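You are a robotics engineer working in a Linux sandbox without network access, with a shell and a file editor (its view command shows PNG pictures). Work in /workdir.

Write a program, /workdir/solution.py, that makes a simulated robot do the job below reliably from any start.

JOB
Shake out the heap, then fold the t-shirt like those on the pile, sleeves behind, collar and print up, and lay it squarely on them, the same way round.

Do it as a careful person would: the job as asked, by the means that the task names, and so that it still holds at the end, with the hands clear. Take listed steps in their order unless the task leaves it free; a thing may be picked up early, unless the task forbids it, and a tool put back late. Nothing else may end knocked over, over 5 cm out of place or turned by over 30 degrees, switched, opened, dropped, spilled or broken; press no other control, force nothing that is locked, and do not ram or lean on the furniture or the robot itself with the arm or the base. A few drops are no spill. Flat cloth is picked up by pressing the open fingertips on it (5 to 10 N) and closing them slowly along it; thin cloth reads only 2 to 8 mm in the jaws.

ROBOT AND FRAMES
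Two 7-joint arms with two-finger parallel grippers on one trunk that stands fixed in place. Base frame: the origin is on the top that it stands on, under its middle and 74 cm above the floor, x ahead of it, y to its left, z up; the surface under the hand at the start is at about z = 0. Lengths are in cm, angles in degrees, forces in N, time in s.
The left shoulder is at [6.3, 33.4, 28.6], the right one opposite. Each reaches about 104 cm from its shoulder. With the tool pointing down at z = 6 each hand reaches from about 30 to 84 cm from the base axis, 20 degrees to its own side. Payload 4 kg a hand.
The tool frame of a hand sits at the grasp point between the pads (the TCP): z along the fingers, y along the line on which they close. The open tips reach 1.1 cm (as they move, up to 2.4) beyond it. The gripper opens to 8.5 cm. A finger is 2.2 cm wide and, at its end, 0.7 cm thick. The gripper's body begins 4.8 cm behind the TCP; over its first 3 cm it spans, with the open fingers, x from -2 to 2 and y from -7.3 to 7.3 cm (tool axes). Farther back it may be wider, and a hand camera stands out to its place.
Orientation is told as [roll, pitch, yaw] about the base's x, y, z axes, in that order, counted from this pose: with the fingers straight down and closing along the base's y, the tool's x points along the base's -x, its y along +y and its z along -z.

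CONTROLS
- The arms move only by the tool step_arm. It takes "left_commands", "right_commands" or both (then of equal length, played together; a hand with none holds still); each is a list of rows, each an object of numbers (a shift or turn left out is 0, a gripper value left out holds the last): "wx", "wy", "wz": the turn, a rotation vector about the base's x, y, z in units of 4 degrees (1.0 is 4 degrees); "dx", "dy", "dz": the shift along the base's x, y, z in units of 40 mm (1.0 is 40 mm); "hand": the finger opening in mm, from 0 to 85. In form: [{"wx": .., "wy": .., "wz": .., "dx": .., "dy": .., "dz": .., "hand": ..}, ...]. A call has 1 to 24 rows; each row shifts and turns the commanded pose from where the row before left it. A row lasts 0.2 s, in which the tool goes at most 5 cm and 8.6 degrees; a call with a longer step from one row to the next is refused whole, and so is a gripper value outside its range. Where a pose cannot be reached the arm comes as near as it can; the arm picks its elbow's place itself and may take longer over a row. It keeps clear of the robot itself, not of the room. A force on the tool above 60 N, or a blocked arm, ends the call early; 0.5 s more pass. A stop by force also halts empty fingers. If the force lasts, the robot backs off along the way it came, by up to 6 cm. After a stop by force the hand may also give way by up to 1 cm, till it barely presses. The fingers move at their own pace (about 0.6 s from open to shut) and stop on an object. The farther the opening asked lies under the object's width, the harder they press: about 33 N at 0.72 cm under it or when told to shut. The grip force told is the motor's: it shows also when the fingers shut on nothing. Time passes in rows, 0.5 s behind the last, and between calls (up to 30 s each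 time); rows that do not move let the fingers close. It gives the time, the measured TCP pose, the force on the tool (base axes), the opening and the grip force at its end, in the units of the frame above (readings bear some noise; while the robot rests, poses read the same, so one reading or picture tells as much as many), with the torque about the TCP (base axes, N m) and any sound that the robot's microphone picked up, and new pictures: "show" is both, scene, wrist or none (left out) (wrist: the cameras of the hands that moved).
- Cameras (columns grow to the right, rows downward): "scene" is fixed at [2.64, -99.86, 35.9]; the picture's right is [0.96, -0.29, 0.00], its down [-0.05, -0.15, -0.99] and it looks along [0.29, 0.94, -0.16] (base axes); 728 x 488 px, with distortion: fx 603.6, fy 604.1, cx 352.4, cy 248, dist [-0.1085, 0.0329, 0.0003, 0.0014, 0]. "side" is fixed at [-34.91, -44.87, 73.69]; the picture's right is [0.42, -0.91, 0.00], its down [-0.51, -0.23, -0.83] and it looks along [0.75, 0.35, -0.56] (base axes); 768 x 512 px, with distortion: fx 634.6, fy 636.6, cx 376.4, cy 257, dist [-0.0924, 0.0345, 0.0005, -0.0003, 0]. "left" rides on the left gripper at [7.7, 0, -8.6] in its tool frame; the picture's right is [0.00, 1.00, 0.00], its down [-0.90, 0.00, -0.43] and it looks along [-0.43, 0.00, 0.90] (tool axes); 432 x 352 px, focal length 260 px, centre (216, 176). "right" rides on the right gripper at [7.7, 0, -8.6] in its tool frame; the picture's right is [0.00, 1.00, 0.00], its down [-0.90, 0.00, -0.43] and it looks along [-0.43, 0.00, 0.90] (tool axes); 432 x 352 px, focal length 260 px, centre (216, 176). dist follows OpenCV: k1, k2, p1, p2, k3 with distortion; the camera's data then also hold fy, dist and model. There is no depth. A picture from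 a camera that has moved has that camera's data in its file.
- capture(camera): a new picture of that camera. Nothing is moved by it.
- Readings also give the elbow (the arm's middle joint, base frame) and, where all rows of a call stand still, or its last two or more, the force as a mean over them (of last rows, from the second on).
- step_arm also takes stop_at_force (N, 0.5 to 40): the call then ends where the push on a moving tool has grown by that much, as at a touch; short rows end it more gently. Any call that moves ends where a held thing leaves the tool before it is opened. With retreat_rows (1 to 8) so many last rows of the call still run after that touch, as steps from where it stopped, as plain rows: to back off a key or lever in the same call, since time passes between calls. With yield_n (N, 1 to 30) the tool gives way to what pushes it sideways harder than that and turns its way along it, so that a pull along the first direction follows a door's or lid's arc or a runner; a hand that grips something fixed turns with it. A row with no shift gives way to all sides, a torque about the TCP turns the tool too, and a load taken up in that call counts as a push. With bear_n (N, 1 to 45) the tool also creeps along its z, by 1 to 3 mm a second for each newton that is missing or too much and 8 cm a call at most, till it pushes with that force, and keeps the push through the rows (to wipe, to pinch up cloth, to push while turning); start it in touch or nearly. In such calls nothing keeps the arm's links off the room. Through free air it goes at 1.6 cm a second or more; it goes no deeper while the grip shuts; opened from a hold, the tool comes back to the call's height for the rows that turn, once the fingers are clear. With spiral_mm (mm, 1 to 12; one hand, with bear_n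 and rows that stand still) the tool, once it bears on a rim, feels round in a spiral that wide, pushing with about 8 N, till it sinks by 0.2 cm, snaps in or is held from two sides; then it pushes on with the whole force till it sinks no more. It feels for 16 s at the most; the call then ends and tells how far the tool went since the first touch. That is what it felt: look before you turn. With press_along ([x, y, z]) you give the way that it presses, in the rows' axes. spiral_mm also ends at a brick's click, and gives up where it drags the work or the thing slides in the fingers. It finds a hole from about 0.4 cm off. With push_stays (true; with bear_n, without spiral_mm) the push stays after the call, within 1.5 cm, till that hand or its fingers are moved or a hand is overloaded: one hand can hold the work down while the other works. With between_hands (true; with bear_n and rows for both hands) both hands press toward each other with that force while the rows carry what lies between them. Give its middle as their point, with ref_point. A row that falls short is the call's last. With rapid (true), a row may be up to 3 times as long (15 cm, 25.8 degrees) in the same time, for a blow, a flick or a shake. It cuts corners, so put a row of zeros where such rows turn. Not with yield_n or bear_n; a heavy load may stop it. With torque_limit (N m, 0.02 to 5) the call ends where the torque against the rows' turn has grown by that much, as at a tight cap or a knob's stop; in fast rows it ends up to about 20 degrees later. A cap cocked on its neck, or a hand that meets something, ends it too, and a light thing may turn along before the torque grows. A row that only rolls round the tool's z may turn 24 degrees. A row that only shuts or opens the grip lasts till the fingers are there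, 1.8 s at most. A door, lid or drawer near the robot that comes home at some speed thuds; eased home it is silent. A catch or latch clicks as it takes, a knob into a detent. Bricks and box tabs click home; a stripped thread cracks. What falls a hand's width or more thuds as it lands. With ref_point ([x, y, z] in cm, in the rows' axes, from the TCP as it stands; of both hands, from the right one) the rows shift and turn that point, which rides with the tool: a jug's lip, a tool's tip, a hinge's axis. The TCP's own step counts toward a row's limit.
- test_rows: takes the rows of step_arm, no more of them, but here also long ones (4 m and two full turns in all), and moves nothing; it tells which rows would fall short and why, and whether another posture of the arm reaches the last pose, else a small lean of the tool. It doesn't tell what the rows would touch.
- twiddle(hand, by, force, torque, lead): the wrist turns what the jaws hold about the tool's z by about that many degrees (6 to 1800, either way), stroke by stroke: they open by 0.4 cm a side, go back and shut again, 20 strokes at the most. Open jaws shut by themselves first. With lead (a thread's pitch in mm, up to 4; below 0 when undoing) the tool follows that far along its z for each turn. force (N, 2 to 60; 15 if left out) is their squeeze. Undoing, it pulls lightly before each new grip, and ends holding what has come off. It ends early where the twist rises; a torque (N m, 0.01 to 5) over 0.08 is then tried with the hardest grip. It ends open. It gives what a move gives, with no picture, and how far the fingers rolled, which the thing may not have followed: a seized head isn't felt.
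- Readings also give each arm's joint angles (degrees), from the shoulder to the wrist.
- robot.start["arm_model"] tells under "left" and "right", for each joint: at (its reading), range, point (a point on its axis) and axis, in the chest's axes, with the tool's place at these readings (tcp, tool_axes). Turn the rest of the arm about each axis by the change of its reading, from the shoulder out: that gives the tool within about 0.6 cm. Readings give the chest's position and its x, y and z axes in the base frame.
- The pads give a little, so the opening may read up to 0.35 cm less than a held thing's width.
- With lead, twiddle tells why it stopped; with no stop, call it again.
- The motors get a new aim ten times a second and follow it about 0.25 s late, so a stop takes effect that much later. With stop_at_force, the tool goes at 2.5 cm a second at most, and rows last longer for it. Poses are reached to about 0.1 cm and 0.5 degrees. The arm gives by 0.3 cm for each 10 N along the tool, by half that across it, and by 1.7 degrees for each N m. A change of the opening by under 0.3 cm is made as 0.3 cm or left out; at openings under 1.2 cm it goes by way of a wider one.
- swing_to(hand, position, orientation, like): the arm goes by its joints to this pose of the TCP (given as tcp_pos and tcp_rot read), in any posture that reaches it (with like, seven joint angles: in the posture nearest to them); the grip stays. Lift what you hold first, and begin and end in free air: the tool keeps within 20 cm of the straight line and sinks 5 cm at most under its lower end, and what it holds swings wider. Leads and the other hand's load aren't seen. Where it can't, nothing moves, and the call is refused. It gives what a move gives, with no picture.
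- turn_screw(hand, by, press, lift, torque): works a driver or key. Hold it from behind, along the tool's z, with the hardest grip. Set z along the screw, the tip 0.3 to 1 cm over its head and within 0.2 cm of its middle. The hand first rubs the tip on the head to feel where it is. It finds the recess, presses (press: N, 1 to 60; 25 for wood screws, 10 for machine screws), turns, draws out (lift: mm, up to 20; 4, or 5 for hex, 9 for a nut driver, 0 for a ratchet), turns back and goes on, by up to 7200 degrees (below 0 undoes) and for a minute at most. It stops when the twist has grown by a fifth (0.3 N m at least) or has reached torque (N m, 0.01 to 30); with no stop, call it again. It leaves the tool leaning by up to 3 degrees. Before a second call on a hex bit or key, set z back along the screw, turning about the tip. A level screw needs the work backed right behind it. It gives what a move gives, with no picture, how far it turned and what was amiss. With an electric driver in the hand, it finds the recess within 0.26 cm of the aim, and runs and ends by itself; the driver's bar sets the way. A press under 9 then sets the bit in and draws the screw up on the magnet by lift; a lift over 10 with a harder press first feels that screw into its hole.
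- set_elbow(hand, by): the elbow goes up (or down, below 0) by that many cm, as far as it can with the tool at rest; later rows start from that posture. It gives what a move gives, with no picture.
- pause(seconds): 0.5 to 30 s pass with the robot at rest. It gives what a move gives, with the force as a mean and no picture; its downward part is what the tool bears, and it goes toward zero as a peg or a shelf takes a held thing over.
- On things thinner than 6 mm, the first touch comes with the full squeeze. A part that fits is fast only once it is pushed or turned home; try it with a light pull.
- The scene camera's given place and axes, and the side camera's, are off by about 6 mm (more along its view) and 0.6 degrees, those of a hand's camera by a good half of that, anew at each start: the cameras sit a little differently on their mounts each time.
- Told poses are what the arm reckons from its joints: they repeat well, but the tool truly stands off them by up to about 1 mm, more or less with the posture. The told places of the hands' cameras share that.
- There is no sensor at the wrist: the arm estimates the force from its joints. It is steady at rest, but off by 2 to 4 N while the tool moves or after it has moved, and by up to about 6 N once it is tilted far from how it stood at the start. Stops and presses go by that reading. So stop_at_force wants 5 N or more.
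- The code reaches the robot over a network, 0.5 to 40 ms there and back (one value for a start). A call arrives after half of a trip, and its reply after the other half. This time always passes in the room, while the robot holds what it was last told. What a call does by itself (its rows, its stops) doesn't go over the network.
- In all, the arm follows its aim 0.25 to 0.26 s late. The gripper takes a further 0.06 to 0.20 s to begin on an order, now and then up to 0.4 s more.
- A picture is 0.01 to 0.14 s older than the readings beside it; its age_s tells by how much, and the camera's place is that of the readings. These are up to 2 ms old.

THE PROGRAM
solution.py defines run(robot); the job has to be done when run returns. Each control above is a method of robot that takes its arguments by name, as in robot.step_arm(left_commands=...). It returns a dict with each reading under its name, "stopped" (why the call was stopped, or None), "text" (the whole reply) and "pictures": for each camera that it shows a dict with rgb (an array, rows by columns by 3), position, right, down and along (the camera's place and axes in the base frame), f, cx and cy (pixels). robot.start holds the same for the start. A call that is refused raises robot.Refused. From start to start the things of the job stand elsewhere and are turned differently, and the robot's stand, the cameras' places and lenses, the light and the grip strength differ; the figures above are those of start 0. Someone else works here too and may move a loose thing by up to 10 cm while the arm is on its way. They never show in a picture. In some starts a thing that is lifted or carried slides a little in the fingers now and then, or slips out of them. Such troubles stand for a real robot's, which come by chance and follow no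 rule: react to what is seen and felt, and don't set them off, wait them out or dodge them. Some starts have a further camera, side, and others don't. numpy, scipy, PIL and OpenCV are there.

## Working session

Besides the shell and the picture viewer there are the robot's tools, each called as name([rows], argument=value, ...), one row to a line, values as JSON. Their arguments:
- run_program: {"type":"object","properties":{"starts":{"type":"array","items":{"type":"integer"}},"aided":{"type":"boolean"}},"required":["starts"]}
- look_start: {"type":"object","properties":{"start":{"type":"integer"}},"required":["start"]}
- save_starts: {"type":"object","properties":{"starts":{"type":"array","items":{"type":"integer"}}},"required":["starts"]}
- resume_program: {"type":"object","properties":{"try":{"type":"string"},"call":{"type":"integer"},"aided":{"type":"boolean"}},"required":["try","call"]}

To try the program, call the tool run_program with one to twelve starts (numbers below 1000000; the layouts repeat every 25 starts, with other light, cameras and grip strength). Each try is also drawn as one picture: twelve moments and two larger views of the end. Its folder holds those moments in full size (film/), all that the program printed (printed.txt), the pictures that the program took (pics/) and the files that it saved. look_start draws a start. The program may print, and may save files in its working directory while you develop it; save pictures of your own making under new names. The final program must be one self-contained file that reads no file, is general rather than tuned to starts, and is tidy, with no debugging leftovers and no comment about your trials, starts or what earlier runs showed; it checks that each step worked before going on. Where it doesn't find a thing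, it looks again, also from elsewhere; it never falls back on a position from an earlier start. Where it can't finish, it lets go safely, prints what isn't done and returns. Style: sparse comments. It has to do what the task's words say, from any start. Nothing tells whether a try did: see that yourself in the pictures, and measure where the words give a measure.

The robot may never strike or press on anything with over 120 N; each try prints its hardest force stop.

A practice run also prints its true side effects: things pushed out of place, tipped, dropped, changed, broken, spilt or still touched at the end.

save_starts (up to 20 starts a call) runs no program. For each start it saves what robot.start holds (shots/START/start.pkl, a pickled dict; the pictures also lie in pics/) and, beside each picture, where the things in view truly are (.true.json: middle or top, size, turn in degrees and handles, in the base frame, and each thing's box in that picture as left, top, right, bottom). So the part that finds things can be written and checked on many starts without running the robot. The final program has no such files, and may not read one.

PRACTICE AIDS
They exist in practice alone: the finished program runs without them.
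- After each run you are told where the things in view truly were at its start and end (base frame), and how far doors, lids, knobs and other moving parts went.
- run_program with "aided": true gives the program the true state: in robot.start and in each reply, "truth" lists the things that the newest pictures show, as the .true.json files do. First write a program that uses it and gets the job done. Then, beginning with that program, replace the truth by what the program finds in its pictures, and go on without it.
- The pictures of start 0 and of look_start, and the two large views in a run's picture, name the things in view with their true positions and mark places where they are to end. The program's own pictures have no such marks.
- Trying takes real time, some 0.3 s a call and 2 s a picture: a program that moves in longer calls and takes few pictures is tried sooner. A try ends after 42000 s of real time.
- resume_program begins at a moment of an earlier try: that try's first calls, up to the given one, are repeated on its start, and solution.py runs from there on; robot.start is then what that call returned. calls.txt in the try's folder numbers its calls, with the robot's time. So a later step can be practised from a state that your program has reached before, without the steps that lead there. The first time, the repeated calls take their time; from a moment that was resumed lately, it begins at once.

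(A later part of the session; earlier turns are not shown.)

```bash
cd /workdir && cat src/e_look.py src/f_plan.py src/f_transfer.py src/g_hands.py
```

```text
class Eyes:
    """Takes the hand cameras to where they see something."""

    def __init__(self, rig):
        self.rig, self.room, self.station = rig, rig.room, None

    def view(self, camera):
        poses = {h: self.rig.now(h) for h in HANDS}
        return View(self.rig.picture(camera), self.room, poses, camera if camera in HANDS else None)

    def stations(self, hand, points, height, slant):
        """Poses that see the points, those first whose line of sight has the slant asked for."""
        leans = range(-36, 37, 6)
        options = np.array(list(itertools.product(range(0, 360, 15), leans, leans, (0, 6, 12), (-0.33, -0.22, -0.1))))
        poses = np.c_[np.zeros((len(options), 3)), options[:, :3]]
        axes, target = tool_axes(poses), (points.min(0) + points.max(0)) / 2
        sight = np.einsum("nij,nj->ni", axes, CAMERA_AXES[2] + options[:, 4:] * CAMERA_AXES[1])
        sight /= np.linalg.norm(sight, axis=1)[:, None]
        eye = target + sight * ((height - options[:, 3] - target[2]) / np.minimum(sight[:, 2], -0.1))[:, None]
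        poses[:, :3] = eye - axes @ CAMERA_AT
        x, y, z = np.einsum("kj,nij,npi->knp", CAMERA_AXES, axes, points - eye[:, None], optimize=True)
        x, y = x / z, y / z
        missed = (np.abs(x) > 0.8) | (y < -0.65) | behind_fingers(x, y)
        cost = 40 * np.linalg.norm(sight[:, :2] - slant, axis=1) + 0.3 * options[:, 3] + 45 * missed.mean(1)
        near = np.argsort(cost)[:4000]
        poses, cost = poses[near], cost[near]
        room, _, q = self.room.alone(hand, poses)
        present = self.room.arms[hand].joints(self.rig.now(hand))[0]
        cost += 0.02 * np.abs(q - present).max(1) + 0.08 * np.abs(q[:, 3]) + 2 * np.maximum(3 - room, 0)
        order = [i for i in np.argsort(cost) if room[i] > 0.5 and abs(q[i, 3]) < 60]
        return [(cost[i], hand, poses[i]) for i in order[:40:8]]

    def look_at(self, points, height=57.0, slant=(0.0, 0.0), hands=HANDS):
        options = [s for h in hands for s in self.stations(h, np.atleast_2d(points), height, slant)]
        for _, hand, station in sorted(options, key=lambda s: s[0]):
            with contextlib.suppress(Trouble):
                return self.look_from(hand, station)
        raise Trouble("no place to look from")

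    def look_from(self, hand, station):
        self.rig.bring({hand: station}, 85)
        self.rig.settle()
        self.station = hand, station
        return self.view(hand)

    def pile_at(self, near):
        """Looks at a place from three sides and measures the pile, if it is there."""
        hand = min(HANDS, key=lambda h: np.linalg.norm(near - self.room.arms[h].shoulder[:2]))
        views = [self.look_at(at(near, 4), 48, hands=[hand])]
        chart = Chart(views, self.room.table, 4.0)
        parts = [b for b in chart.blobs(chart.cloth, 60) if np.linalg.norm(chart.middle(b) - near) < 20]
        if not parts or chart.area(parts[0] & chart.sun) < 15:
            return None
        near = chart.middle(parts[0])
        if np.linalg.norm(views[0].pic["position"][:2] - near) > 7:
            views = [self.look_at(at(near, 4), 48, hands=[hand])]
        return read_pile(views + self.beside(hand, near), self.room.table, near)

    def beside(self, hand, near):
        """Two more views from either side. The hand only shifts, so that errors in the camera's aim cancel out."""
        rig, here = self.rig, self.rig.now(hand)
        pairs = [here + np.outer((1, -1), np.r_[far * heading(here[3] + 90 + turn), 0, 0, 0, 0]) + [0, 0, rise, 0, 0, 0]
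                 for far in (11, 7, 4) for turn in (0, 25, -25, 50, -50) for rise in (0, -6, 5)]
        for pair in pairs:
            if self.room.spare({**in_rows({hand: [here, *pair]}), OTHER[hand]: rig.now(OTHER[hand])}) > -0.5:
                views = []
                for station in pair:
                    rig.follow({hand: station})
                    rig.settle()
                    views.append(self.view(hand))
                return views
        return [self.look_at(at(near, 4), 42, s * heading(here[3] + 90), [hand]) for s in (-0.3, 0.3)]

    def search(self, inspect, ignore=None):
        """Inspects the teal things in sight, then the parts of the table that aren't, till something is found."""
        table, tried = self.room.table, []
        views = [self.view(camera) for camera in self.rig.robot.start["pictures"]]
        for _ in range(10):
            chart = Chart(views, table, 3.0)
            wanted = chart.on_table & (ignore.distance(chart.xy) > 0 if ignore else True)
            parts = sorted(chart.blobs(chart.cloth & wanted, 30), key=lambda b: 0 if ignore else -(b & chart.sun).sum())
            places = [chart.middle(b) for b in parts]
            unseen = ndimage.distance_transform_edt((chart.count == 0) & wanted) * chart.CELL
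            if unseen.max() > 4:
                places.append(chart.place(np.unravel_index(unseen.argmax(), unseen.shape)))
            places += [table.world([-u, -v]) for v in (60, 100, 20) for u in (60, 25)]
            near = next((p for p in places if all(np.linalg.norm(p - t) > 10 for t in tried)), None)
            if near is None:
                break
            tried.append(near)
            try:
                found = inspect(near)
            except Trouble:
                continue
            if found:
                return found
            views += [self.view(h) for h in HANDS]
        return None

    def shirt_at(self, places, z=0.4):
        """The outline of the loose shirt at about these places, from as many views as it takes to see all round it."""
        places, pile = np.atleast_2d(places), self.room.pile
        near, views = places.mean(0), []
        height = np.clip(28 + 1.2 * np.linalg.norm(places - near, axis=1).max(), 46, 57)
        for slant in ((0, 0), (0, 0), (0, 0.25), (0, -0.25), (0.25, 0)):
            views.append(self.look_at(np.c_[places, np.zeros(len(places))], height, slant))
            chart = Chart(views, self.room.table, z)
            parts = chart.blobs(chart.cloth & ~chart.behind(pile), 40)
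            parts = [b for b in parts if pile.distance(chart.middle(b)) > 3 or np.linalg.norm(chart.middle(b) - near) < 10]
            if not parts:
                return None
            unseen = ndimage.binary_dilation(parts[0], iterations=2) & (chart.count == 0) & chart.on_table
            if unseen.sum() < 25:
                break
            places = chart.xy[ndimage.binary_dilation(unseen, iterations=12)]
            places = places[::len(places) // 20]
        return Shape(chart, parts[0])

    def confirm(self, shape, hands):
        """Checks from close by that the cloth still lies as it did."""
        if any(shape.has_moved(self.view(hand), self.room.pile) for hand in hands):
            raise Trouble("the shirt has been moved")


class Survey:
    """The pile from above each of its four sides: how far the cloth reaches there, and where the print is.

    A later survey looks from the same stations, so that errors in the cameras' aim cancel out.
    """

    def __init__(self, eyes, pile, earlier=None):
        self.pile, self.stations, self.reach, views = pile, [], [], []
        for k, out in enumerate((pile.u, pile.v, -pile.u, -pile.v)):
            rim = [at(pile.centre + far * out + aside * across(out), 4) for far in (-3, 15) for aside in (-11, 0, 11)]
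            views.append(eyes.look_from(*earlier.stations[k]) if earlier else eyes.look_at(rim, 46, -0.1 * out))
            self.stations.append(eyes.station)
            chart = Chart(views[-1:], eyes.room.table, 4.0)
            parts = [chart.xy[b] for b in chart.blobs(chart.cloth, 20) if pile.distance(chart.xy[b]).min() < -3]
            self.reach.append(max([np.sort((xy - pile.centre) @ out)[-8] for xy in parts], default=0))
        self.sun = locate_sun(views, eyes.room.table, pile.centre)

    def change(self, earlier):
        """How much farther the cloth reaches at each side, and how the print has shifted (u, v, z)."""
        shift = np.full(3, np.inf)
        if self.sun is not None and earlier.sun is not None:
            shift = np.r_[self.pile.local(self.sun) - self.pile.local(earlier.sun), self.sun[2] - earlier.sun[2]]
        return np.maximum(np.subtract(self.reach, earlier.reach), 0), shift


# ---------------------------------------------------------------- planning

PINCH_Z = 2.7
HOVER = 10.0
EASE = 1.5


def lifted(poses, by):
    return np.asarray(poses) + [0, 0, by, 0, 0, 0]


def track(frame, closing, *points):
    """Poses from points (u, v, z, lean toward the closing bearing) of a frame; closing counts from its u."""
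    points = np.array([np.r_[p, 0][:4] for p in points], float)
    angle = frame.angle + closing
    return np.c_[frame.world(points[:, :2]), points[:, 2], np.full(len(points), angle + 90),
                 points[:, 3:] * heading(angle)]


def held_line(*stations):
    """Two tracks from stations (middle, bearing that the cloth faces, width, height) of a line between the hands."""
    return [np.array([pose(middle + side * width / 2 * heading(angle + 90), z, angle + 90)
                      for middle, angle, width, z in stations]) for side in (1, -1)]


def arc(frame, closing, start, end, rise, low=PINCH_Z, lean=0.0):
    """A track that turns a point of the cloth over, from start to end (u, v)."""
    start, end = np.array(start, float), np.array(end, float)
    turn = np.radians([0, 30, 60, 90, 120, 150, 180])
    share = (1 - np.cos(turn)) / 2
    return track(frame, closing, *[(*(start + s * (end - start)), PINCH_Z + rise * np.sin(t) + s * (low - PINCH_Z), lean * s)
                                   for s, t in zip(share, turn)])


class Planner:
    """Chooses the hands for one or two tracks, and how they turn and lean along them."""

    LEANS = np.array(list(itertools.product((-30, -15, 0, 15, 30), (-45, -30, -15, 0, 15, 30, 45))), float)

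    def __init__(self, room):
        self.room = room

    @staticmethod
    def shortage(room):
        return np.maximum(2.5 - room, 0) ** 2 + 60 * np.maximum(-room, 0) + 30 * (room < 0) + 300 * (room < -0.7)

    def leaned(self, hand, poses, turn, pinched, leans=LEANS):
        """Each pose with each lean: poses, costs, balls, joints. Both fingertips must be level where they pinch."""
        poses = np.repeat(poses[..., None, :], len(leans), -2)
        poses[..., 3] += turn
        side = np.moveaxis(heading(poses[..., 3]), 0, -1)
        poses[..., 4:] += leans[:, :1] * side + leans[:, 1:] * side[..., ::-1] * [-1, 1]
        room, balls, q = self.room.alone(hand, poses.reshape(-1, 6))
        cost = (self.shortage(room) + (q[:, 3] / 45) ** 2).reshape(poses.shape[:-1]) + leans ** 2 @ [1 / 350, 1 / 1100]
        if pinched:
            cost[..., 0, :] += 1e3 * (leans[:, 1] != 0) + (leans[:, 0] / 15) ** 2
        return poses, cost, balls.reshape(*cost.shape, -1, 3), q.reshape(*cost.shape, 6)

    def rough(self, tracks):
        """A quick cost for each of many pairs of tracks."""
        cost = [np.min([self.leaned(h, tracks, turn, False, self.LEANS[3::7])[1].min(-1).sum(-1) for turn in (0, 180)], 0)
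                for h in HANDS]
        return (cost[0] + cost[1][:, ::-1]).min(1)

    def changes(self, q):
        """What it costs to go from each lean to each, for every step of a track with these joint angles."""
        change = ((self.LEANS[:, None] - self.LEANS) ** 2).sum(-1) / 300
        jump = np.abs(q[:-1, :, None, 3] - q[1:, None, :, 3])
        return np.where(change > 3.1, 1e4, change) + (np.maximum(jump - 45, 0) / 4) ** 2

    @staticmethod
    def smoothest(cost, changes):
        """The cheapest sequence of leans; cost has an axis for the steps and one for each hand."""
        totals = [cost[0]]
        for k, step in enumerate(cost[1:]):
            total = totals[-1]
            for change in changes:
                total = (np.moveaxis(total, 0, -1)[..., None] + change[k]).min(-2)
            totals.append(total + step)
        path, extra = [], 0
        for k, total in reversed(list(enumerate(totals))):
            path.append(np.unravel_index((total + extra).argmin(), total.shape))
            extra = sum(np.ix_(*[change[k - 1][:, i] for change, i in zip(changes, path[-1])]))
        return totals[-1].min(), np.transpose(path[::-1])

    def plan(self, tracks, hands=None, turns=(0, 20, -20), held=None, pinched=False):
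        """Gives the cost and the ways (hand -> poses), which are None if there is no room.

        With held (hand -> pose) the tracks go on from a grip that is already closed.
        """
        tracks = [np.vstack([lifted(t[0], 0 if held else HOVER), t, lifted(t[-1], HOVER * (t[-1, 2] < 15))]) for t in tracks]
        choices = []
        for order in [hands] if hands else itertools.permutations(HANDS, len(tracks)):
            options = []
            for hand, way in zip(order, tracks):
                options.append([])
                for angle in [wrap(held[hand][3] - way[0, 3])] if held else [t + flip for t in turns for flip in (0, 180)]:
                    poses, cost, balls, q = self.leaned(hand, way, angle, pinched or not held)
                    options[-1].append((hand, poses, cost + (0 if held else (wrap(2 * angle) / 30) ** 2), balls, q))
            choices += [(sum(o[2].min(1).sum() for o in choice), choice) for choice in itertools.product(*options)]
        best = (900, None)
        for least, choice in sorted(choices, key=lambda c: c[0]):
            if least >= min(best[0], 400):
                break
            order, poses, costs, balls, joints = zip(*choice)
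            cost = costs[0].copy() if len(order) == 1 else self.paired(costs, balls, best[0])
            if cost is None:
                continue
            cost[1] += cost[0]
            cost[-2] += cost[-1]
            total, picks = self.smoothest(cost[1:-1], [self.changes(q[1:-1]) for q in joints])
            ways = {h: p[1 + np.arange(len(i)), i] for h, p, i in zip(order, poses, picks)}
            whole = {h: np.vstack([lifted(w[0], 0 if held else HOVER), w]) for h, w in ways.items()}
            if total < best[0] and self.room.spare(in_rows(whole)) > -1.2:
                best = (total, ways)
        return best if best[1] else (np.inf, None)

    def paired(self, costs, balls, most):
        """The costs of two hands' leans together, or None as soon as they are bound to exceed the most."""
        cost = costs[0][:, :, None] + costs[1][:, None]
        for k, (i, j) in enumerate(zip(costs[0] < 300, costs[1] < 300)):
            if not (i.any() and j.any()):
                return None
            cost[k][np.ix_(i, j)] += self.shortage(self.room.apart(balls[0][k, i], balls[1][k, j]))
            if cost[k].min() > 300 or cost.min((1, 2)).sum() >= most:
                return None
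        return cost


class Transfer:
    """Plans how both hands take the folded shirt by its fold, let it hang, and lay it on the pile.

    A station is the middle (x, y, z) between the pinches, the collar's bearing, and for each hand its pitch about
    the fold, its yaw and its roll. The stations are moved till the arms and the cloth have room.
    """

    HANG, FREE = 22.0, slice(4, 13)
    BEYOND = 3.5  # the cloth leaves the fingers this far beyond the TCP
    LIFT = ((0, PINCH_Z), (1.5, 9), (3, 17), (5, 25))
    LAY = ((26, 24), (21.5, 22), (17, 19.5), (12.5, 15.5), (8, 11.5), (4, 7.7), (0, 4))

    def __init__(self, room, grips, goal, level):
        """The grips are the left and the right hand's; the goal is a frame for their middle, on a top at that level."""
        self.room, self.goal, self.span = room, goal, np.linalg.norm(grips[0] - grips[1])
        start = Frame(np.mean(grips, 0), bearing(grips[0] - grips[1]) - 90)
        turned = start.angle + wrap(goal.angle - start.angle)
        first = [(*start.world((u, 0)), z, start.angle) for u, z in self.LIFT]
        last = [(*goal.world((u, 0)), level + z, turned) for u, z in self.LAY]
        line = np.vstack([first, np.linspace(first[-1], last[0], 11)[1:-1], last])
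        self.aim = np.c_[line, np.zeros((len(line), 6))]
        self.aim[self.FREE, 2] = 29
        firm = np.array([100, 1, 0.4, 0.15] + [0] * 9 + [0.2, 0.4, 0.7, 1, 1, 1, 1])
        self.hold = np.c_[np.outer(firm, [2, 2, 3, 0.7]), np.tile((0.02, 0.04, 0.02), (len(line), 2))]
        self.hold[self.FREE, 2] = 0.1
        self.hold[0, 4:] = (30, 0.1, 0.06) * 2

    def ways(self, x, flips):
        ways = {}
        for hand, side, flip, turns in zip(HANDS, (1, -1), flips, np.split(x[:, 4:], 2, 1)):
            angle, (pitch, yaw, roll) = np.radians(x[:, 3]), np.radians(turns).T
            axes = about(2, angle) @ about(1, pitch) @ about(2, yaw + np.pi / 2) @ about(1, roll) @ about(2, flip * np.pi)
            held = x[:, :3] + side * self.span / 2 * np.c_[heading(x[:, 3] + 90).T, 0 * angle]
            ways[hand] = poses_of(held + self.BEYOND * (axes[:, :, 2] - UP), axes @ DOWN_POSE)
        return ways

    def survey(self, x, flips):
        """For each station the joint angles, and then all the gaps that must stay open."""
        room, pile = self.room, self.room.pile
        gaps, balls, joints = zip(*(room.gaps(*item) for item in self.ways(x, flips).items()))
        palms = np.concatenate([b[:, 12:18] for b in balls], 1)
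        over_pile = palms[..., 2] - pile.top - 3 + np.maximum(pile.distance(palms), 0)
        apart = np.linalg.norm(balls[0][:, :, None] - balls[1][:, None], axis=-1) - Arm.RADII - Arm.RADII[:, None]
        links = np.concatenate([b[:, :8] for b in balls], 1)
        before_mast = links[..., 0] + (links[..., 2] - 11) / 4 + 2.5 * np.maximum(np.abs(links[..., 1]) - 4, 0) - 6
        u, v = heading(x[:, 3]).T, heading(x[:, 3] + 90).T
        cloth = np.stack([np.c_[x[:, :2] + s * v + np.maximum(down + 2 - x[:, 2:3], 0) * u, np.maximum(x[:, 2] - down, 2)]
                          for s in (-8, 0, 8) for down in (5, 13, 21)], 1)
        hem = x[:, 2] - self.HANG - pile.top + np.maximum(pile.distance(x[:, :2]) - 3, 0)
        return np.c_[*joints, *gaps, over_pile, apart.min(2) - room.GAP, before_mast, room.around(cloth) - 1.5, hem]

    def plans(self, pitches=(0, 30, 45, 60, 75, 90)):
        """The costs and ways of the plans for which there is room, the best first."""
        found = []
        for pitch, flips in itertools.product(pitches, itertools.product((0, 1), repeat=2)):
            cost, x = self.solve(flips, pitch)
            ways, between = self.ways(x, flips), self.survey(np.linspace(x[:-1], x[1:], 4).reshape(-1, 10), flips)
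            if between[:, 12:-1].min() > -1.5 and self.room.spare(in_rows(ways)) > -1.2:
                found.append((cost, ways))
        return sorted(found, key=lambda f: f[0])

    def solve(self, flips, pitch):
        """Gives the cost and the stations. The first guess leans the left hand by the pitch."""
        x, count = self.aim.copy(), len(self.aim)
        bend = self.room.passage(x[0, :2], x[-1, :2]) - x[self.FREE, :2].mean(0)
        x[self.FREE, :2] += np.sin(np.linspace(0, np.pi, 11)[1:-1, None]) * bend
        x[:, [6, 9]] = 20, -15
        x[:, 4] = pitch * np.clip(np.linspace(-1, 1, count), 0, 1)
        step = np.diff(np.eye(count), axis=0)
        twists = np.kron(np.eye(count) - np.eye(count)[0], np.diag([0] * 4 + [0, 0.04, 0.04] * 2))
        bends = np.vstack([twists, np.kron(step, np.diag([0.15] * 3 + [0.06] + [0.05] * 6))])
        stiff, hold, steps = bends.T @ bends, self.hold.ravel() ** 2, np.kron(step, np.eye(12))

        def judge(x):
            nudged = (x + 0.02 * np.eye(11, 10, -1)[:, None]).reshape(-1, 10)
            joints, gaps = np.split(self.survey(nudged, flips).reshape(11, count, -1), [12], -1)
            gaps[:, :self.FREE.start, -1] = gaps[:, self.FREE.stop:, -1] = 9
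            lack = 0.5 * np.maximum(2 - gaps, 0) + 2.5 * np.maximum(0.6 - gaps, 0)
            slopes = np.moveaxis(lack[1:] - lack[0], 0, 1) / 0.02
            jumps = steps @ joints[0].ravel()
            rates = np.clip(linalg.block_diag(*np.moveaxis(joints[1:] - joints[0], 0, -1)) / 0.02, -50, 50)
            fast = np.abs(jumps) > 30
            rates = (0.01 + 0.1 * fast)[:, None] * (steps @ rates)
            jumps = 0.01 * jumps + 0.1 * fast * (jumps - 30 * np.sign(jumps))
            flat, off = x.ravel(), (x - self.aim).ravel()
            return ((lack[0] ** 2).sum() + jumps @ jumps + flat @ stiff @ flat + hold @ off ** 2,
                    (slopes @ lack[0][..., None]).ravel() + jumps @ rates + stiff @ flat + hold * off,
                    linalg.block_diag(*slopes @ np.swapaxes(slopes, 1, 2)) + rates.T @ rates + stiff + np.diag(hold))

        now, damping = judge(x), 0.3
        for _ in range(80):
            tried = x - np.linalg.solve(now[2] + damping * np.diag(np.tile([1] * 3 + [0.1] * 7, count)), now[1]).reshape(x.shape)
            new = judge(tried)
            if new[0] >= now[0]:
                damping = damping * 4 + 0.01
                continue
            gain, x, now, damping = now[0] - new[0], tried, new, damping / 2.5
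            if gain < 0.001 * now[0] and damping < 0.1:
                break
        return now[0], x


# ---------------------------------------------------------------- handling cloth

class Hands:
    """Pinches, carries and lets go."""

    def __init__(self, rig, eyes):
        self.rig, self.eyes = rig, eyes

    def approach(self, ways, shape=None, opening=35):
        self.rig.bring({h: np.vstack([lifted(w[0], HOVER), w]) for h, w in in_rows(ways).items()}, opening)
        if shape:
            self.eyes.confirm(shape, ways)

    def pinch(self, ways, least=0.06):
        self.rig.follow({h: w[0] for h, w in ways.items()}, step=4)
        self.rig.play({h: [{}, {}, {"hand": 0}] for h in ways}, bear_n=7, press_along=[0, 0, -1])
        self.check(ways, least)

    def check(self, hands, least=0.06):
        for hand in hands:
            if self.rig.width(hand) < least:
                raise Trouble(f"the {hand} hand holds too little cloth")

    def carry(self, ways, part=slice(1, None), step=4.8):
        self.rig.follow({h: w[part] for h, w in ways.items()}, step)

    def stretch(self, most):
        """Draws the hands apart till the cloth is taut, and eases it again."""
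        left, right = (self.rig.now(h)[:2] for h in HANDS)
        gain = (most - np.linalg.norm(left - right)) / 2
        out = {h: s * np.r_[unit(left - right), 0, 0, 0, 0] for h, s in zip(HANDS, (1, -1))}
        if gain > 0.5:
            ways = in_rows({h: [self.rig.now(h), self.rig.now(h) + gain * d] for h, d in out.items()}, 1.0)
            if self.rig.play({h: self.rig.rows(w) for h, w in ways.items()}, stop_at_force=7):
                self.rig.follow({h: self.rig.now(h) - EASE * d for h, d in out.items()})

    def shake(self):
        rows = [{"dz": z} for z in (-1.8, 0, 1.8, 0)] * 2
        self.rig.play({h: rows for h in HANDS}, rapid=True)

    def release(self, hands, opening=30, away=(0.0, 0.0)):
        self.rig.play({h: [{"hand": opening}] for h in hands})
        self.rig.follow({h: [lifted(self.rig.now(h), z) + np.r_[away, 0, 0, 0, 0] for z in (3, HOVER)] for h in hands})

    def let_go(self):
        """Sets down whatever the hands hold, opens them and lifts them clear."""
        rig = self.rig
        rig.settle()
        holding = [h for h in HANDS if rig.holds(h)]
        drop = min([rig.now(h)[2] - 6 for h in holding], default=0)
        for drop in np.arange(drop, 2, -4):
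            ways = in_rows({h: [rig.now(h), lifted(rig.now(h), -drop * (h in holding))] for h in HANDS}, 2.0)
            if rig.room.spare(ways) > -1.5:
                rig.play({h: rig.rows(ways[h]) for h in holding}, stop_at_force=10)
                break
        shut = [h for h in HANDS if rig.width(h) < 2.5 or h in holding]
        if shut:
            rig.play({h: [{"hand": max(35, 10 * rig.width(h) + 20)}] for h in shut})
        low = [h for h in HANDS if rig.now(h)[2] < 12]
        if low:
            rig.play({h: [{"dz": 0.8}] * 3 for h in low})
```

```bash
cd /workdir && cat src/h_job.py
```

```text
# ---------------------------------------------------------------- the moves, as tracks

SLEEVE_GRIP = (14.0, 17.0)
SIDE_LINES = (-1.0, 0.35)  # narrower at the hem, where the flaps loosen while the shirt hangs
FOLD_GRIP, FOLD_DEPTH, FOLD_OPENING = 6.5, 1.4, 45
ALL_LAYERS = 0.5  # what the jaws read when they hold the flaps too


def line_of(p, q, frame):
    """The middle of two pinches, the bearing across them, that bearing turned to the frame's, and their distance."""
    angle = bearing(p - q) - 90
    return (p + q) / 2, angle, angle + wrap(frame.angle - angle), np.linalg.norm(p - q)


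def hem_tracks(p, q, inward, frame):
    """Lifts the shirt by its hem till it hangs free, and draws it down onto the frame; p ends on the frame's left."""
    middle, start, end, span = line_of(p, q, frame)
    peeled, top = middle + 8 * inward, frame.world((27.5, 0))
    down = [(frame.world((u, 0)), end, span + 1.5, z) for u, z in ((27.5, 47), (13.5, 34), (-1.5, 19), (-13.5, 7), (-18.5, 3))]
    return held_line((middle, start, span, PINCH_Z), (peeled, start, span + 1.5, 16),
                     ((peeled + top) / 2, (start + end) / 2, span + 1.5, 34), *down)


def drape(frame, angle, span, low):
    stations = ((-15, 37), (-8, 15), (3, 7), (17, 3.5)) if low else ((-15, 37), (0, 21), (17, 3.5))
    return [(frame.world((u, 0)), angle, span, z) for u, z in stations]


def tip_tracks(p, q, frame, widest, low=False):
    """Lifts the shirt by two tips, spreads it in the air and draws it down onto the frame."""
    middle, start, end, span = line_of(p, q, frame)
    top = frame.world((-15, 0))
    return held_line((middle, start, span, PINCH_Z), (middle, start, span, 14), ((middle + top) / 2, (start + end) / 2, span, 28),
                     (top, end, span, 37), *drape(frame, end, max(widest, span), low))


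def side_tracks(frame, side, half, grips):
    """Turns a side in; the grips (u, v) at the hem and the sleeve are given as for the left side."""
    return [arc(frame, -90 * side, (u, side * v), (u, side * (2 * line - v)), 0.8 * (v - line), 3.3, 25)
            for (u, v), line in zip(grips, np.add(half, SIDE_LINES))]


def collar_tracks(frame, grips, pile):
    """Turns the upper half over onto the lower, so that it is as long as the shirts on the pile."""
    line = HALF_LENGTH - pile.length - 0.6
    return [arc(frame, 180, (u, v), (2 * line - u, v), 15, 4.5, 20) for u, v in grips]


class Places:
    """Knows the frames in which a shirt can be spread, folded and taken away."""

    UNFIT = 1500

    def __init__(self, room, planner):
        self.room, self.planner, self.pile, self.half = room, planner, room.pile, room.pile.width / 2
        ground = along(mirrored([(-23, 0), (-23, 17), (3, 17), (5, 21), (12, 22), (19, 14), (23, 5), (23, 0)]), 4)
        frames = [Frame((x, y), a) for x in range(22, 56, 3) for y in range(-24, 25, 3) for a in range(75, 290, 15)]
        xy = np.array([f.world(ground) for f in frames])
        free = np.minimum(room.around(np.dstack([xy, np.zeros(xy.shape[:2])])), room.pile.distance(xy))
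        free = np.minimum(free, room.table.inside(xy) - 2).min(1)
        frames = [f for f, gap in zip(frames, free) if gap > 0]
        extra = 2 * np.maximum(3 - free[free > 0], 0) ** 2
        rough = extra + sum(planner.rough(np.array([f.carry(pair) for f in frames]))
                            for pair in np.array(self.folds(Frame((0, 0), 0)))[:, :, [0, -1]])
        self.frames, self.costs = [], []
        for _ in range(min(70, len(frames))):
            i = rough.argmin()
            self.frames.append(frames[i])
            self.costs.append(min(self.cost(frames[i]) + extra[i], self.UNFIT))
            rough += self.nearness(frames[i], frames) * (4 + self.costs[-1] / 25)
            rough[i] = np.inf
        self.costs, angles = np.array(self.costs), np.array([f.angle for f in self.frames])
        for angle in set(angles[self.costs < self.costs.min() + 500]):
            frame = self.frames[np.where(angles == angle, self.costs, np.inf).argmin()]
            grips = frame.world([(-1, -FOLD_GRIP), (-1, FOLD_GRIP)])
            plans = Transfer(room, grips, Frame(self.pile.world((-9, 0)), self.pile.angle), self.pile.top).plans((45, 75))
            self.costs[angles == angle] += min([cost for cost, _ in plans] + [400])
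        self.middle = np.mean([self.frames[i].centre for i in np.argsort(self.costs)[:8]], 0)

    def folds(self, frame, margin=0.0):
        return [*(side_tracks(frame, s, self.half, [(-20 - margin, 14.8 + margin), np.add(SLEEVE_GRIP, margin)]) for s in (1, -1)),
                collar_tracks(frame, [(18.3 + margin, s * (self.half - 2)) for s in (1, -1)], self.pile)]

    def total(self, moves):
        """The cost of some moves; infinite if there is no room for one of them."""
        total = 0
        for tracks in moves:
            total += self.planner.plan(tracks)[0] if total < np.inf else 0
        return total

    def cost(self, frame):
        """The cost of all the moves in a frame, allowing for a shirt that comes to lie a little off."""
        p, q = frame.world([(-12, 14.7), (-12, -14.7)])
        total = self.total(self.folds(frame) + [hem_tracks(p, q, frame.u, frame)])
        if total < np.inf:
            for tracks in self.folds(frame, 1.5) + self.folds(Frame(frame.world((-2, 0)), frame.angle))[:2]:
                total += min(self.planner.plan(tracks)[0], 400) / 2
        return total

    @staticmethod
    def nearness(frame, frames):
        """1 for the frames that are much like this one, else 0."""
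        return np.array([np.linalg.norm(f.centre - frame.centre) < 5 and abs(wrap(f.angle - frame.angle)) < 10 for f in frames], float)

    def suits(self, frame):
        """Whether a shirt can be folded where it lies; if not, frames like this one become dearer."""
        if abs(wrap(frame.angle)) > 62 and self.total(self.folds(frame)) < np.inf:
            return True
        self.costs += 150 * self.nearness(frame, self.frames)
        return False

    def best(self, options, most=np.inf):
        """The cheapest of options (cost, bearing, frame -> tracks) in any frame: the frame and the ways, or None."""
        order = sorted((cost + extra + (wrap(frame.angle - angle) / 14) ** 2, i, k) for k, (extra, angle, _) in enumerate(options)
                       for i, (frame, cost) in enumerate(zip(self.frames, self.costs)) if cost < most)
        least, found = np.inf, None
        for cost, i, k in order:
            if cost + 15 > least:
                break
            more, ways = self.planner.plan(options[k][2](self.frames[i]))
            if cost + more < least:
                least, found = cost + more, (self.frames[i], ways)
        return found


# ---------------------------------------------------------------- the job

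class Job:
    """Looks, tells how far the shirt has come, and makes the next move."""

    def __init__(self, robot):
        self.room = Room(robot.start, find_table(list(robot.start["pictures"].values())))
        self.rig = Rig(robot, self.room)
        self.eyes, self.planner = Eyes(self.rig), Planner(self.room)
        self.hands = Hands(self.rig, self.eyes)
        self.places = self.expected = self.frame = self.bare = None
        self.folded, self.halved = frozenset(), False
        self.history = []

    def repeats(self, move):
        """How often this move was made since the last move of another kind."""
        return len(list(itertools.takewhile(move.__eq__, self.history[::-1])))

    def plan(self, tracks, **options):
        ways = self.planner.plan(tracks, **options)[1]
        if ways is None:
            raise Trouble("no room for the arms")
        return ways

    def expect(self, frame, points=mirrored(PATTERN)):
        self.expected = frame.world(np.array(points) * 1.05)

    def find_pile(self):
        known = self.room.pile
        pile = (known and self.eyes.pile_at(known.centre)) or self.eyes.search(self.eyes.pile_at)
        if pile is None:
            raise Trouble("the pile was not found")
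        self.room.pile = pile
        if self.places is None or np.linalg.norm(pile.centre - self.places.pile.centre) > 2:
            self.places = Places(self.room, self.planner)

    def find_shirt(self):
        shape = self.expected is not None and self.eyes.shirt_at(self.expected, 1.5 if self.halved else 0.4)
        shape = shape or self.eyes.search(self.eyes.shirt_at, self.room.pile)
        if shape is None:
            raise Trouble("the shirt was not found")
        self.expected = shape.outline[::len(shape.outline) // 16]
        return shape

    def spread(self, shape):
        """The flat or partly folded shirt that the outline shows, or None."""
        half = self.room.pile.width / 2
        guesses = [(Frame(f.world((HALF_LENGTH, 0)), f.angle), frozenset()) for _, f, _ in shape.hems()[:2]]
        if self.frame:
            for folded in {self.folded, self.folded | {1}, self.folded | {-1}}:
                middle = self.frame.world((0, -3.8 * sum(folded)))
                guesses += [(self.frame, folded), (Frame(self.frame.centre + shape.centre - middle, self.frame.angle), folded)]
        spreads = [s for s in (Spread(shape, *guess, half) for guess in guesses) if s.good]
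        return min(spreads, key=lambda s: s.misfit, default=None)

    def step(self):
        """Makes one move; tells whether the job is done."""
        if self.bare:
            return self.inspect()
        if self.places is None:
            self.find_pile()
        shape = self.find_shirt()
        box = self.halved_box(shape)
        if box:
            self.stack(shape, box)
        else:
            self.fold(shape)
        return False

    def fold(self, shape):
        spread = self.spread(shape)
        self.halved = False
        self.frame, self.folded = (spread.frame, spread.folded) if spread else (None, frozenset())
        face_up = shape.chart.area(shape.sun) > 25
        if spread is None:
            self.unfold(shape, face_up)
        elif not self.folded and (face_up or not self.places.suits(self.frame)):
            hem = Frame(self.frame.world((-HALF_LENGTH, 0)), self.frame.angle)
            self.lay_by_hem(shape, hem, 2 * HALF_WIDTH, face_up) or self.unfold(shape, face_up)
        elif len(self.folded) < 2:
            self.fold_side(shape, -1 if 1 in self.folded else 1)
        else:
            widest = max(self.frame.local(shape.outline), key=lambda uv: abs(uv[1]))
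            if abs(widest[1]) > self.room.pile.width / 2 + 1.7 and self.repeats("tuck") < 3:
                self.tuck(shape, widest)
            else:
                self.fold_collar(shape)

    def unfold(self, shape, face_up):
        """Takes the hem if it shows, else the two outermost tips; draws the shirt into reach where need be."""
        hems = [h for h in shape.hems() if h[0] < 4.2 and self.repeats("hem") < 3]
        if hems and self.lay_by_hem(shape, *hems[0][1:], face_up):
            return
        peaks, turn = shape.corners(30)
        pairs = list(itertools.combinations(peaks, 2))
        doubt = 0.04 * min(self.repeats("tips"), 4)
        worth = [np.linalg.norm(shape.outline[i] - shape.outline[j]) * self.rig.random.normal(1, doubt)
                 + 0.02 * (turn[i] + turn[j]) for i, j in pairs]
        pairs = [[shape.tip(i) for i in pairs[k]] for k in np.argsort(worth)[::-1]]
        if not any(self.shake_out(shape, *pair) for pair in pairs[:1 + 3 * max(self.repeats("draw") - 1, 0)]):
            self.draw(shape, pairs[0])

    def shake_out(self, shape, p, q):
        table = self.room.table
        p, q = sorted((p, q), key=lambda xy: table.local(xy)[1])
        if self.planner.plan([t[:2] for t in tip_tracks(p, q, table, 0)])[1] is None:
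            return False
        rolled = self.repeats("tips") > 0 and shape.area < 650
        # A shirt that is wound round the line between its tips unwinds when it is drawn the right way over the table.
        back = 180 * (rolled and self.repeats("tips") % 2)
        found = self.places.best([(extra, bearing(a - b) - 90, lambda f, a=a, b=b: tip_tracks(
            *(a, b)[::-1 if back else 1], Frame(f.centre, f.angle + back), 44, rolled)) for extra, a, b in ((0, p, q), (150, q, p))])
        if found is None:
            return False
        frame, ways = Frame(found[0].centre, found[0].angle + back), found[1]
        self.history.append("tips")
        self.hands.approach(ways, shape)
        self.hands.pinch(ways)
        self.expect(frame, mirrored([(-17, 18), (18, 24)]))
        self.hands.carry(ways, slice(1, 4))
        self.hands.stretch(44)
        self.hands.shake()
        held = {h: self.rig.now(h) for h in sorted(HANDS, key=lambda h: -frame.local(self.rig.now(h))[1])}
        span = np.linalg.norm(held["left"][:2] - held["right"][:2])
        down = self.planner.plan(held_line(*drape(frame, frame.angle, span, rolled)), hands=tuple(held), held=held)[1]
        self.hands.carry(down or {h: w[4:] for h, w in ways.items()}, slice(0, None))
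        self.hands.release(ways)
        return True

    def lay_by_hem(self, shape, hem, width, flip):
        corners = []
        for side in (1, -1):
            corner = hem.world((3, side * (width / 2 - 2)))
            corner = shape.inset(corner, side * hem.v, 1.5)
            corners.append(shape.inset(corner, -hem.u, 1.3 + 0.3 * self.repeats("hem")))
        p, q = corners[::-1] if flip else corners
        if self.planner.plan([t[:2] for t in hem_tracks(p, q, hem.u, hem)])[1] is None:
            return False
        found = self.places.best([(0, bearing(p - q) - 90, lambda f: hem_tracks(p, q, hem.u, f))], Places.UNFIT)
        if found is None:
            return False
        frame, ways = found
        self.history.append("hem")
        self.hands.approach(ways, shape)
        self.hands.pinch(ways)
        self.expect(frame)
        self.hands.carry(ways, slice(1, 4))
        self.hands.carry(ways, slice(4, None))
        self.hands.release(ways)
        return True

    def draw(self, shape, tips):
        """Draws the shirt toward the working place: by the tip that is harder to reach, else by any part that can be."""
        p, q = sorted(tips, key=lambda xy: -xy[1])
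        middle = self.places.middle + self.rig.random.normal(0, 1.5 * min(self.repeats("draw"), 4), 2)
        reach, shift = 17 * unit(unit(p - q) + [0, 1]), middle - shape.centre
        self.history.append("draw")

        def rank(pull):
            hand, tip, target = pull
            cost = self.planner.plan([track(Frame(tip, bearing(reach)), 90, (0, 0, PINCH_Z), (0, 0, 14))], (hand,))[0]
            return np.linalg.norm(target - tip) < 6, unit(target - tip) @ unit(shape.centre - tip) > 0.5, -cost

        others = [shape.tip(i) for i in sorted(shape.corners(25)[0], key=lambda i: -shape.outline[i] @ shift)] + [shape.centre]
        pulls = [pull[1:] for pull in sorted(zip(HANDS, (p, q), (middle + reach, middle - reach)), key=rank)]
        for grip, target in pulls + [(xy, xy + shift) for xy in others]:
            far = np.linalg.norm(target - grip)
            line = track(Frame(grip, bearing(target - grip)), 0, (0, 0, PINCH_Z), *[(s * far, 0, 7) for s in (0.1, 0.5, 0.9)], (far, 0, 3.5))
            ways = self.planner.plan([line], turns=(0, 30, -30, 60, -60, 90))[1]
            if ways:
                self.hands.approach(ways, shape)
                self.hands.pinch(ways)
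                self.expected = np.vstack([self.expected + 0.3 * (target - grip), target])
                self.hands.carry(ways)
                self.hands.release(ways, 40)
                return
        raise Trouble("the shirt is out of reach")

    def turn_over(self, shape, tracks, step):
        ways = self.plan(tracks)
        self.hands.approach(ways, shape)
        self.hands.pinch(ways)
        self.hands.carry(ways, step=step)
        self.hands.release(ways)

    def fold_side(self, shape, side):
        frame, move = self.frame, f"side {side}"
        deeper = 0.3 * min(self.repeats(move), 2)
        corner = shape.inset(frame.world((-19, side * 13)), -frame.u, 1.9)
        corner = shape.inset(corner, side * frame.v, 1.2 + deeper)
        sleeve = shape.inset(frame.world(np.multiply(SLEEVE_GRIP, (1, side))), frame.u, 1.6 + deeper)
        self.history.append(move)
        self.turn_over(shape, side_tracks(frame, side, self.room.pile.width / 2, frame.local([corner, sleeve]) * [1, side]), 3)

    def tuck(self, shape, tip):
        """Turns in a sleeve that sticks out of a folded side."""
        self.history.append("tuck")
        half, side, u, v = self.room.pile.width / 2, np.sign(tip[1]), tip[0], abs(tip[1]) - 1.2
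        self.turn_over(shape, [arc(self.frame, -90 * side, (u, side * v), (u, side * min(2 * half - v - 3, half - 4)), 4, 4.0, 20)], 3)

    def fold_collar(self, shape):
        frame, half = self.frame, self.room.pile.width / 2
        corners = [shape.inset(frame.world((16, s * (half - 2))), s * frame.v, 2.0) for s in (1, -1)]
        corners = [shape.inset(c, frame.u, 1.7 + 0.3 * min(self.repeats("half"), 2)) for c in corners]
        self.history.append("half")
        self.halved = True
        self.turn_over(shape, collar_tracks(frame, frame.local(corners), self.room.pile), 3.5)
        self.expect(frame, mirrored([(-23, half + 1), (1, half + 1)]))

    def halved_box(self, shape):
        """The frame of the finished fold, with u toward the collar, or None if it is not like those on the pile."""
        pile, chart = self.room.pile, shape.chart
        if not (self.halved and chart.area(shape.sun) > 25):
            return None
        box, (length, width) = box_of(chart.xy[shape.mask], bearing(shape.centre - chart.middle(shape.sun)))
        self.measured = length, width, shape.area / length / width, box.local(chart.middle(shape.sun))
        fits = abs(length - pile.length) < 3.5 and abs(width - pile.width) < 3.5 and shape.area > 0.8 * length * width
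        return box if fits else None

    def stack(self, shape, box):
        """Carries the folded shirt by its fold onto the pile; failing that, to a place from which it can go on."""
        tries = self.repeats("stack")
        self.history.append("stack")
        self.find_pile()
        pile, places = self.room.pile, self.places
        bare = Survey(self.eyes, pile)
        grips = [shape.inset(box.world((-9, s * FOLD_GRIP)), -box.u, FOLD_DEPTH + 0.4 * min(tries, 2)) for s in (1, -1)]
        goals = [(Frame(pile.world(box.local(np.mean(grips, 0)) + [0.2, 0]), pile.angle), pile.top)]
        goals += [(Frame(places.frames[i].centre, places.frames[i].angle + 180), 0.0) for i in np.argsort(places.costs)[:5]]
        for goal, level in goals:
            for _, ways in Transfer(self.room, grips, goal, level).plans():
                self.hands.approach(ways, shape, FOLD_OPENING)
                if self.rig.can_follow(ways):
                    self.hands.pinch(ways, ALL_LAYERS if tries < 3 else 0.06)
                    self.hands.carry(ways, slice(1, Transfer.FREE.start), 3.5)
                    self.hands.check(ways)
                    self.bare = bare if level else None
                    self.expect(goal, mirrored([(-3, 10), (21, 10)]))
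                    self.hands.carry(ways, slice(Transfer.FREE.start, Transfer.FREE.stop + 1), 3.5)
                    self.rig.settle()
                    self.hands.carry(ways, slice(Transfer.FREE.stop + 1, None), 2.5)
                    return self.hands.release(ways, 35)
        raise Trouble("no way to the pile")

    def inspect(self):
        """Tells whether the shirt lies squarely on the pile; if it lies there badly, takes it off again."""
        spill, shift = Survey(self.eyes, self.bare.pile, self.bare).change(self.bare)
        if self.is_neat(spill, shift):
            return True
        self.expected = None
        if spill.max() < 14 and np.abs(shift).max() > 0.8 and self.repeats("off") < 3:
            self.take_off()
        self.bare, self.frame, self.halved = None, None, False
        self.find_pile()
        return False

    def is_neat(self, spill, shift):
        most = 1.8 + 0.2 * min(self.history.count("off"), 2)
        return (spill.max() < most and (spill[:2] + spill[2:]).max() < most + 0.4
                and abs(shift[0] - 1) < most + 0.4 and abs(shift[1]) < most and shift[2] > 0.8)

    def take_off(self):
        pile, middle = self.room.pile, self.places.middle
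        grip = pile.world(np.add((-2, 0), self.rig.random.normal(0, min(2 * self.repeats("off"), 3), 2).clip(-6, 6)))
        self.history.append("off")
        onward = unit(middle - grip)
        via = self.room.passage(grip, middle)
        stations = [(grip, pile.top + PINCH_Z + 0.6), (grip, 22), ((grip + via) / 2, 36), (via, 38),
                    (middle - 10 * onward, 34), (middle, 20), (middle + 12 * onward, 5)]
        line = track(Frame((0, 0), 0), pile.angle, *[(*xy, z) for xy, z in stations])
        ways = self.plan([line], turns=(0, 30, -30, 60, -60, 90))
        self.hands.approach(ways)
        self.hands.pinch(ways)
        self.expected = middle + np.outer((-18, 0, 14), onward)
        self.hands.carry(ways)
        self.hands.release(ways)


def run(robot):
    job, trouble = Job(robot), None
    for hand in HANDS:
        job.rig.raise_elbow(hand)
    for _ in range(MOST_MOVES):
        try:
            if job.step():
                return
        except (Trouble, robot.Refused) as error:
            trouble = error
            with contextlib.suppress(robot.Refused):
                job.hands.let_go()
    print(f"Not done: the shirt is not folded and on the pile ({trouble}).")


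MOST_MOVES = 30
```

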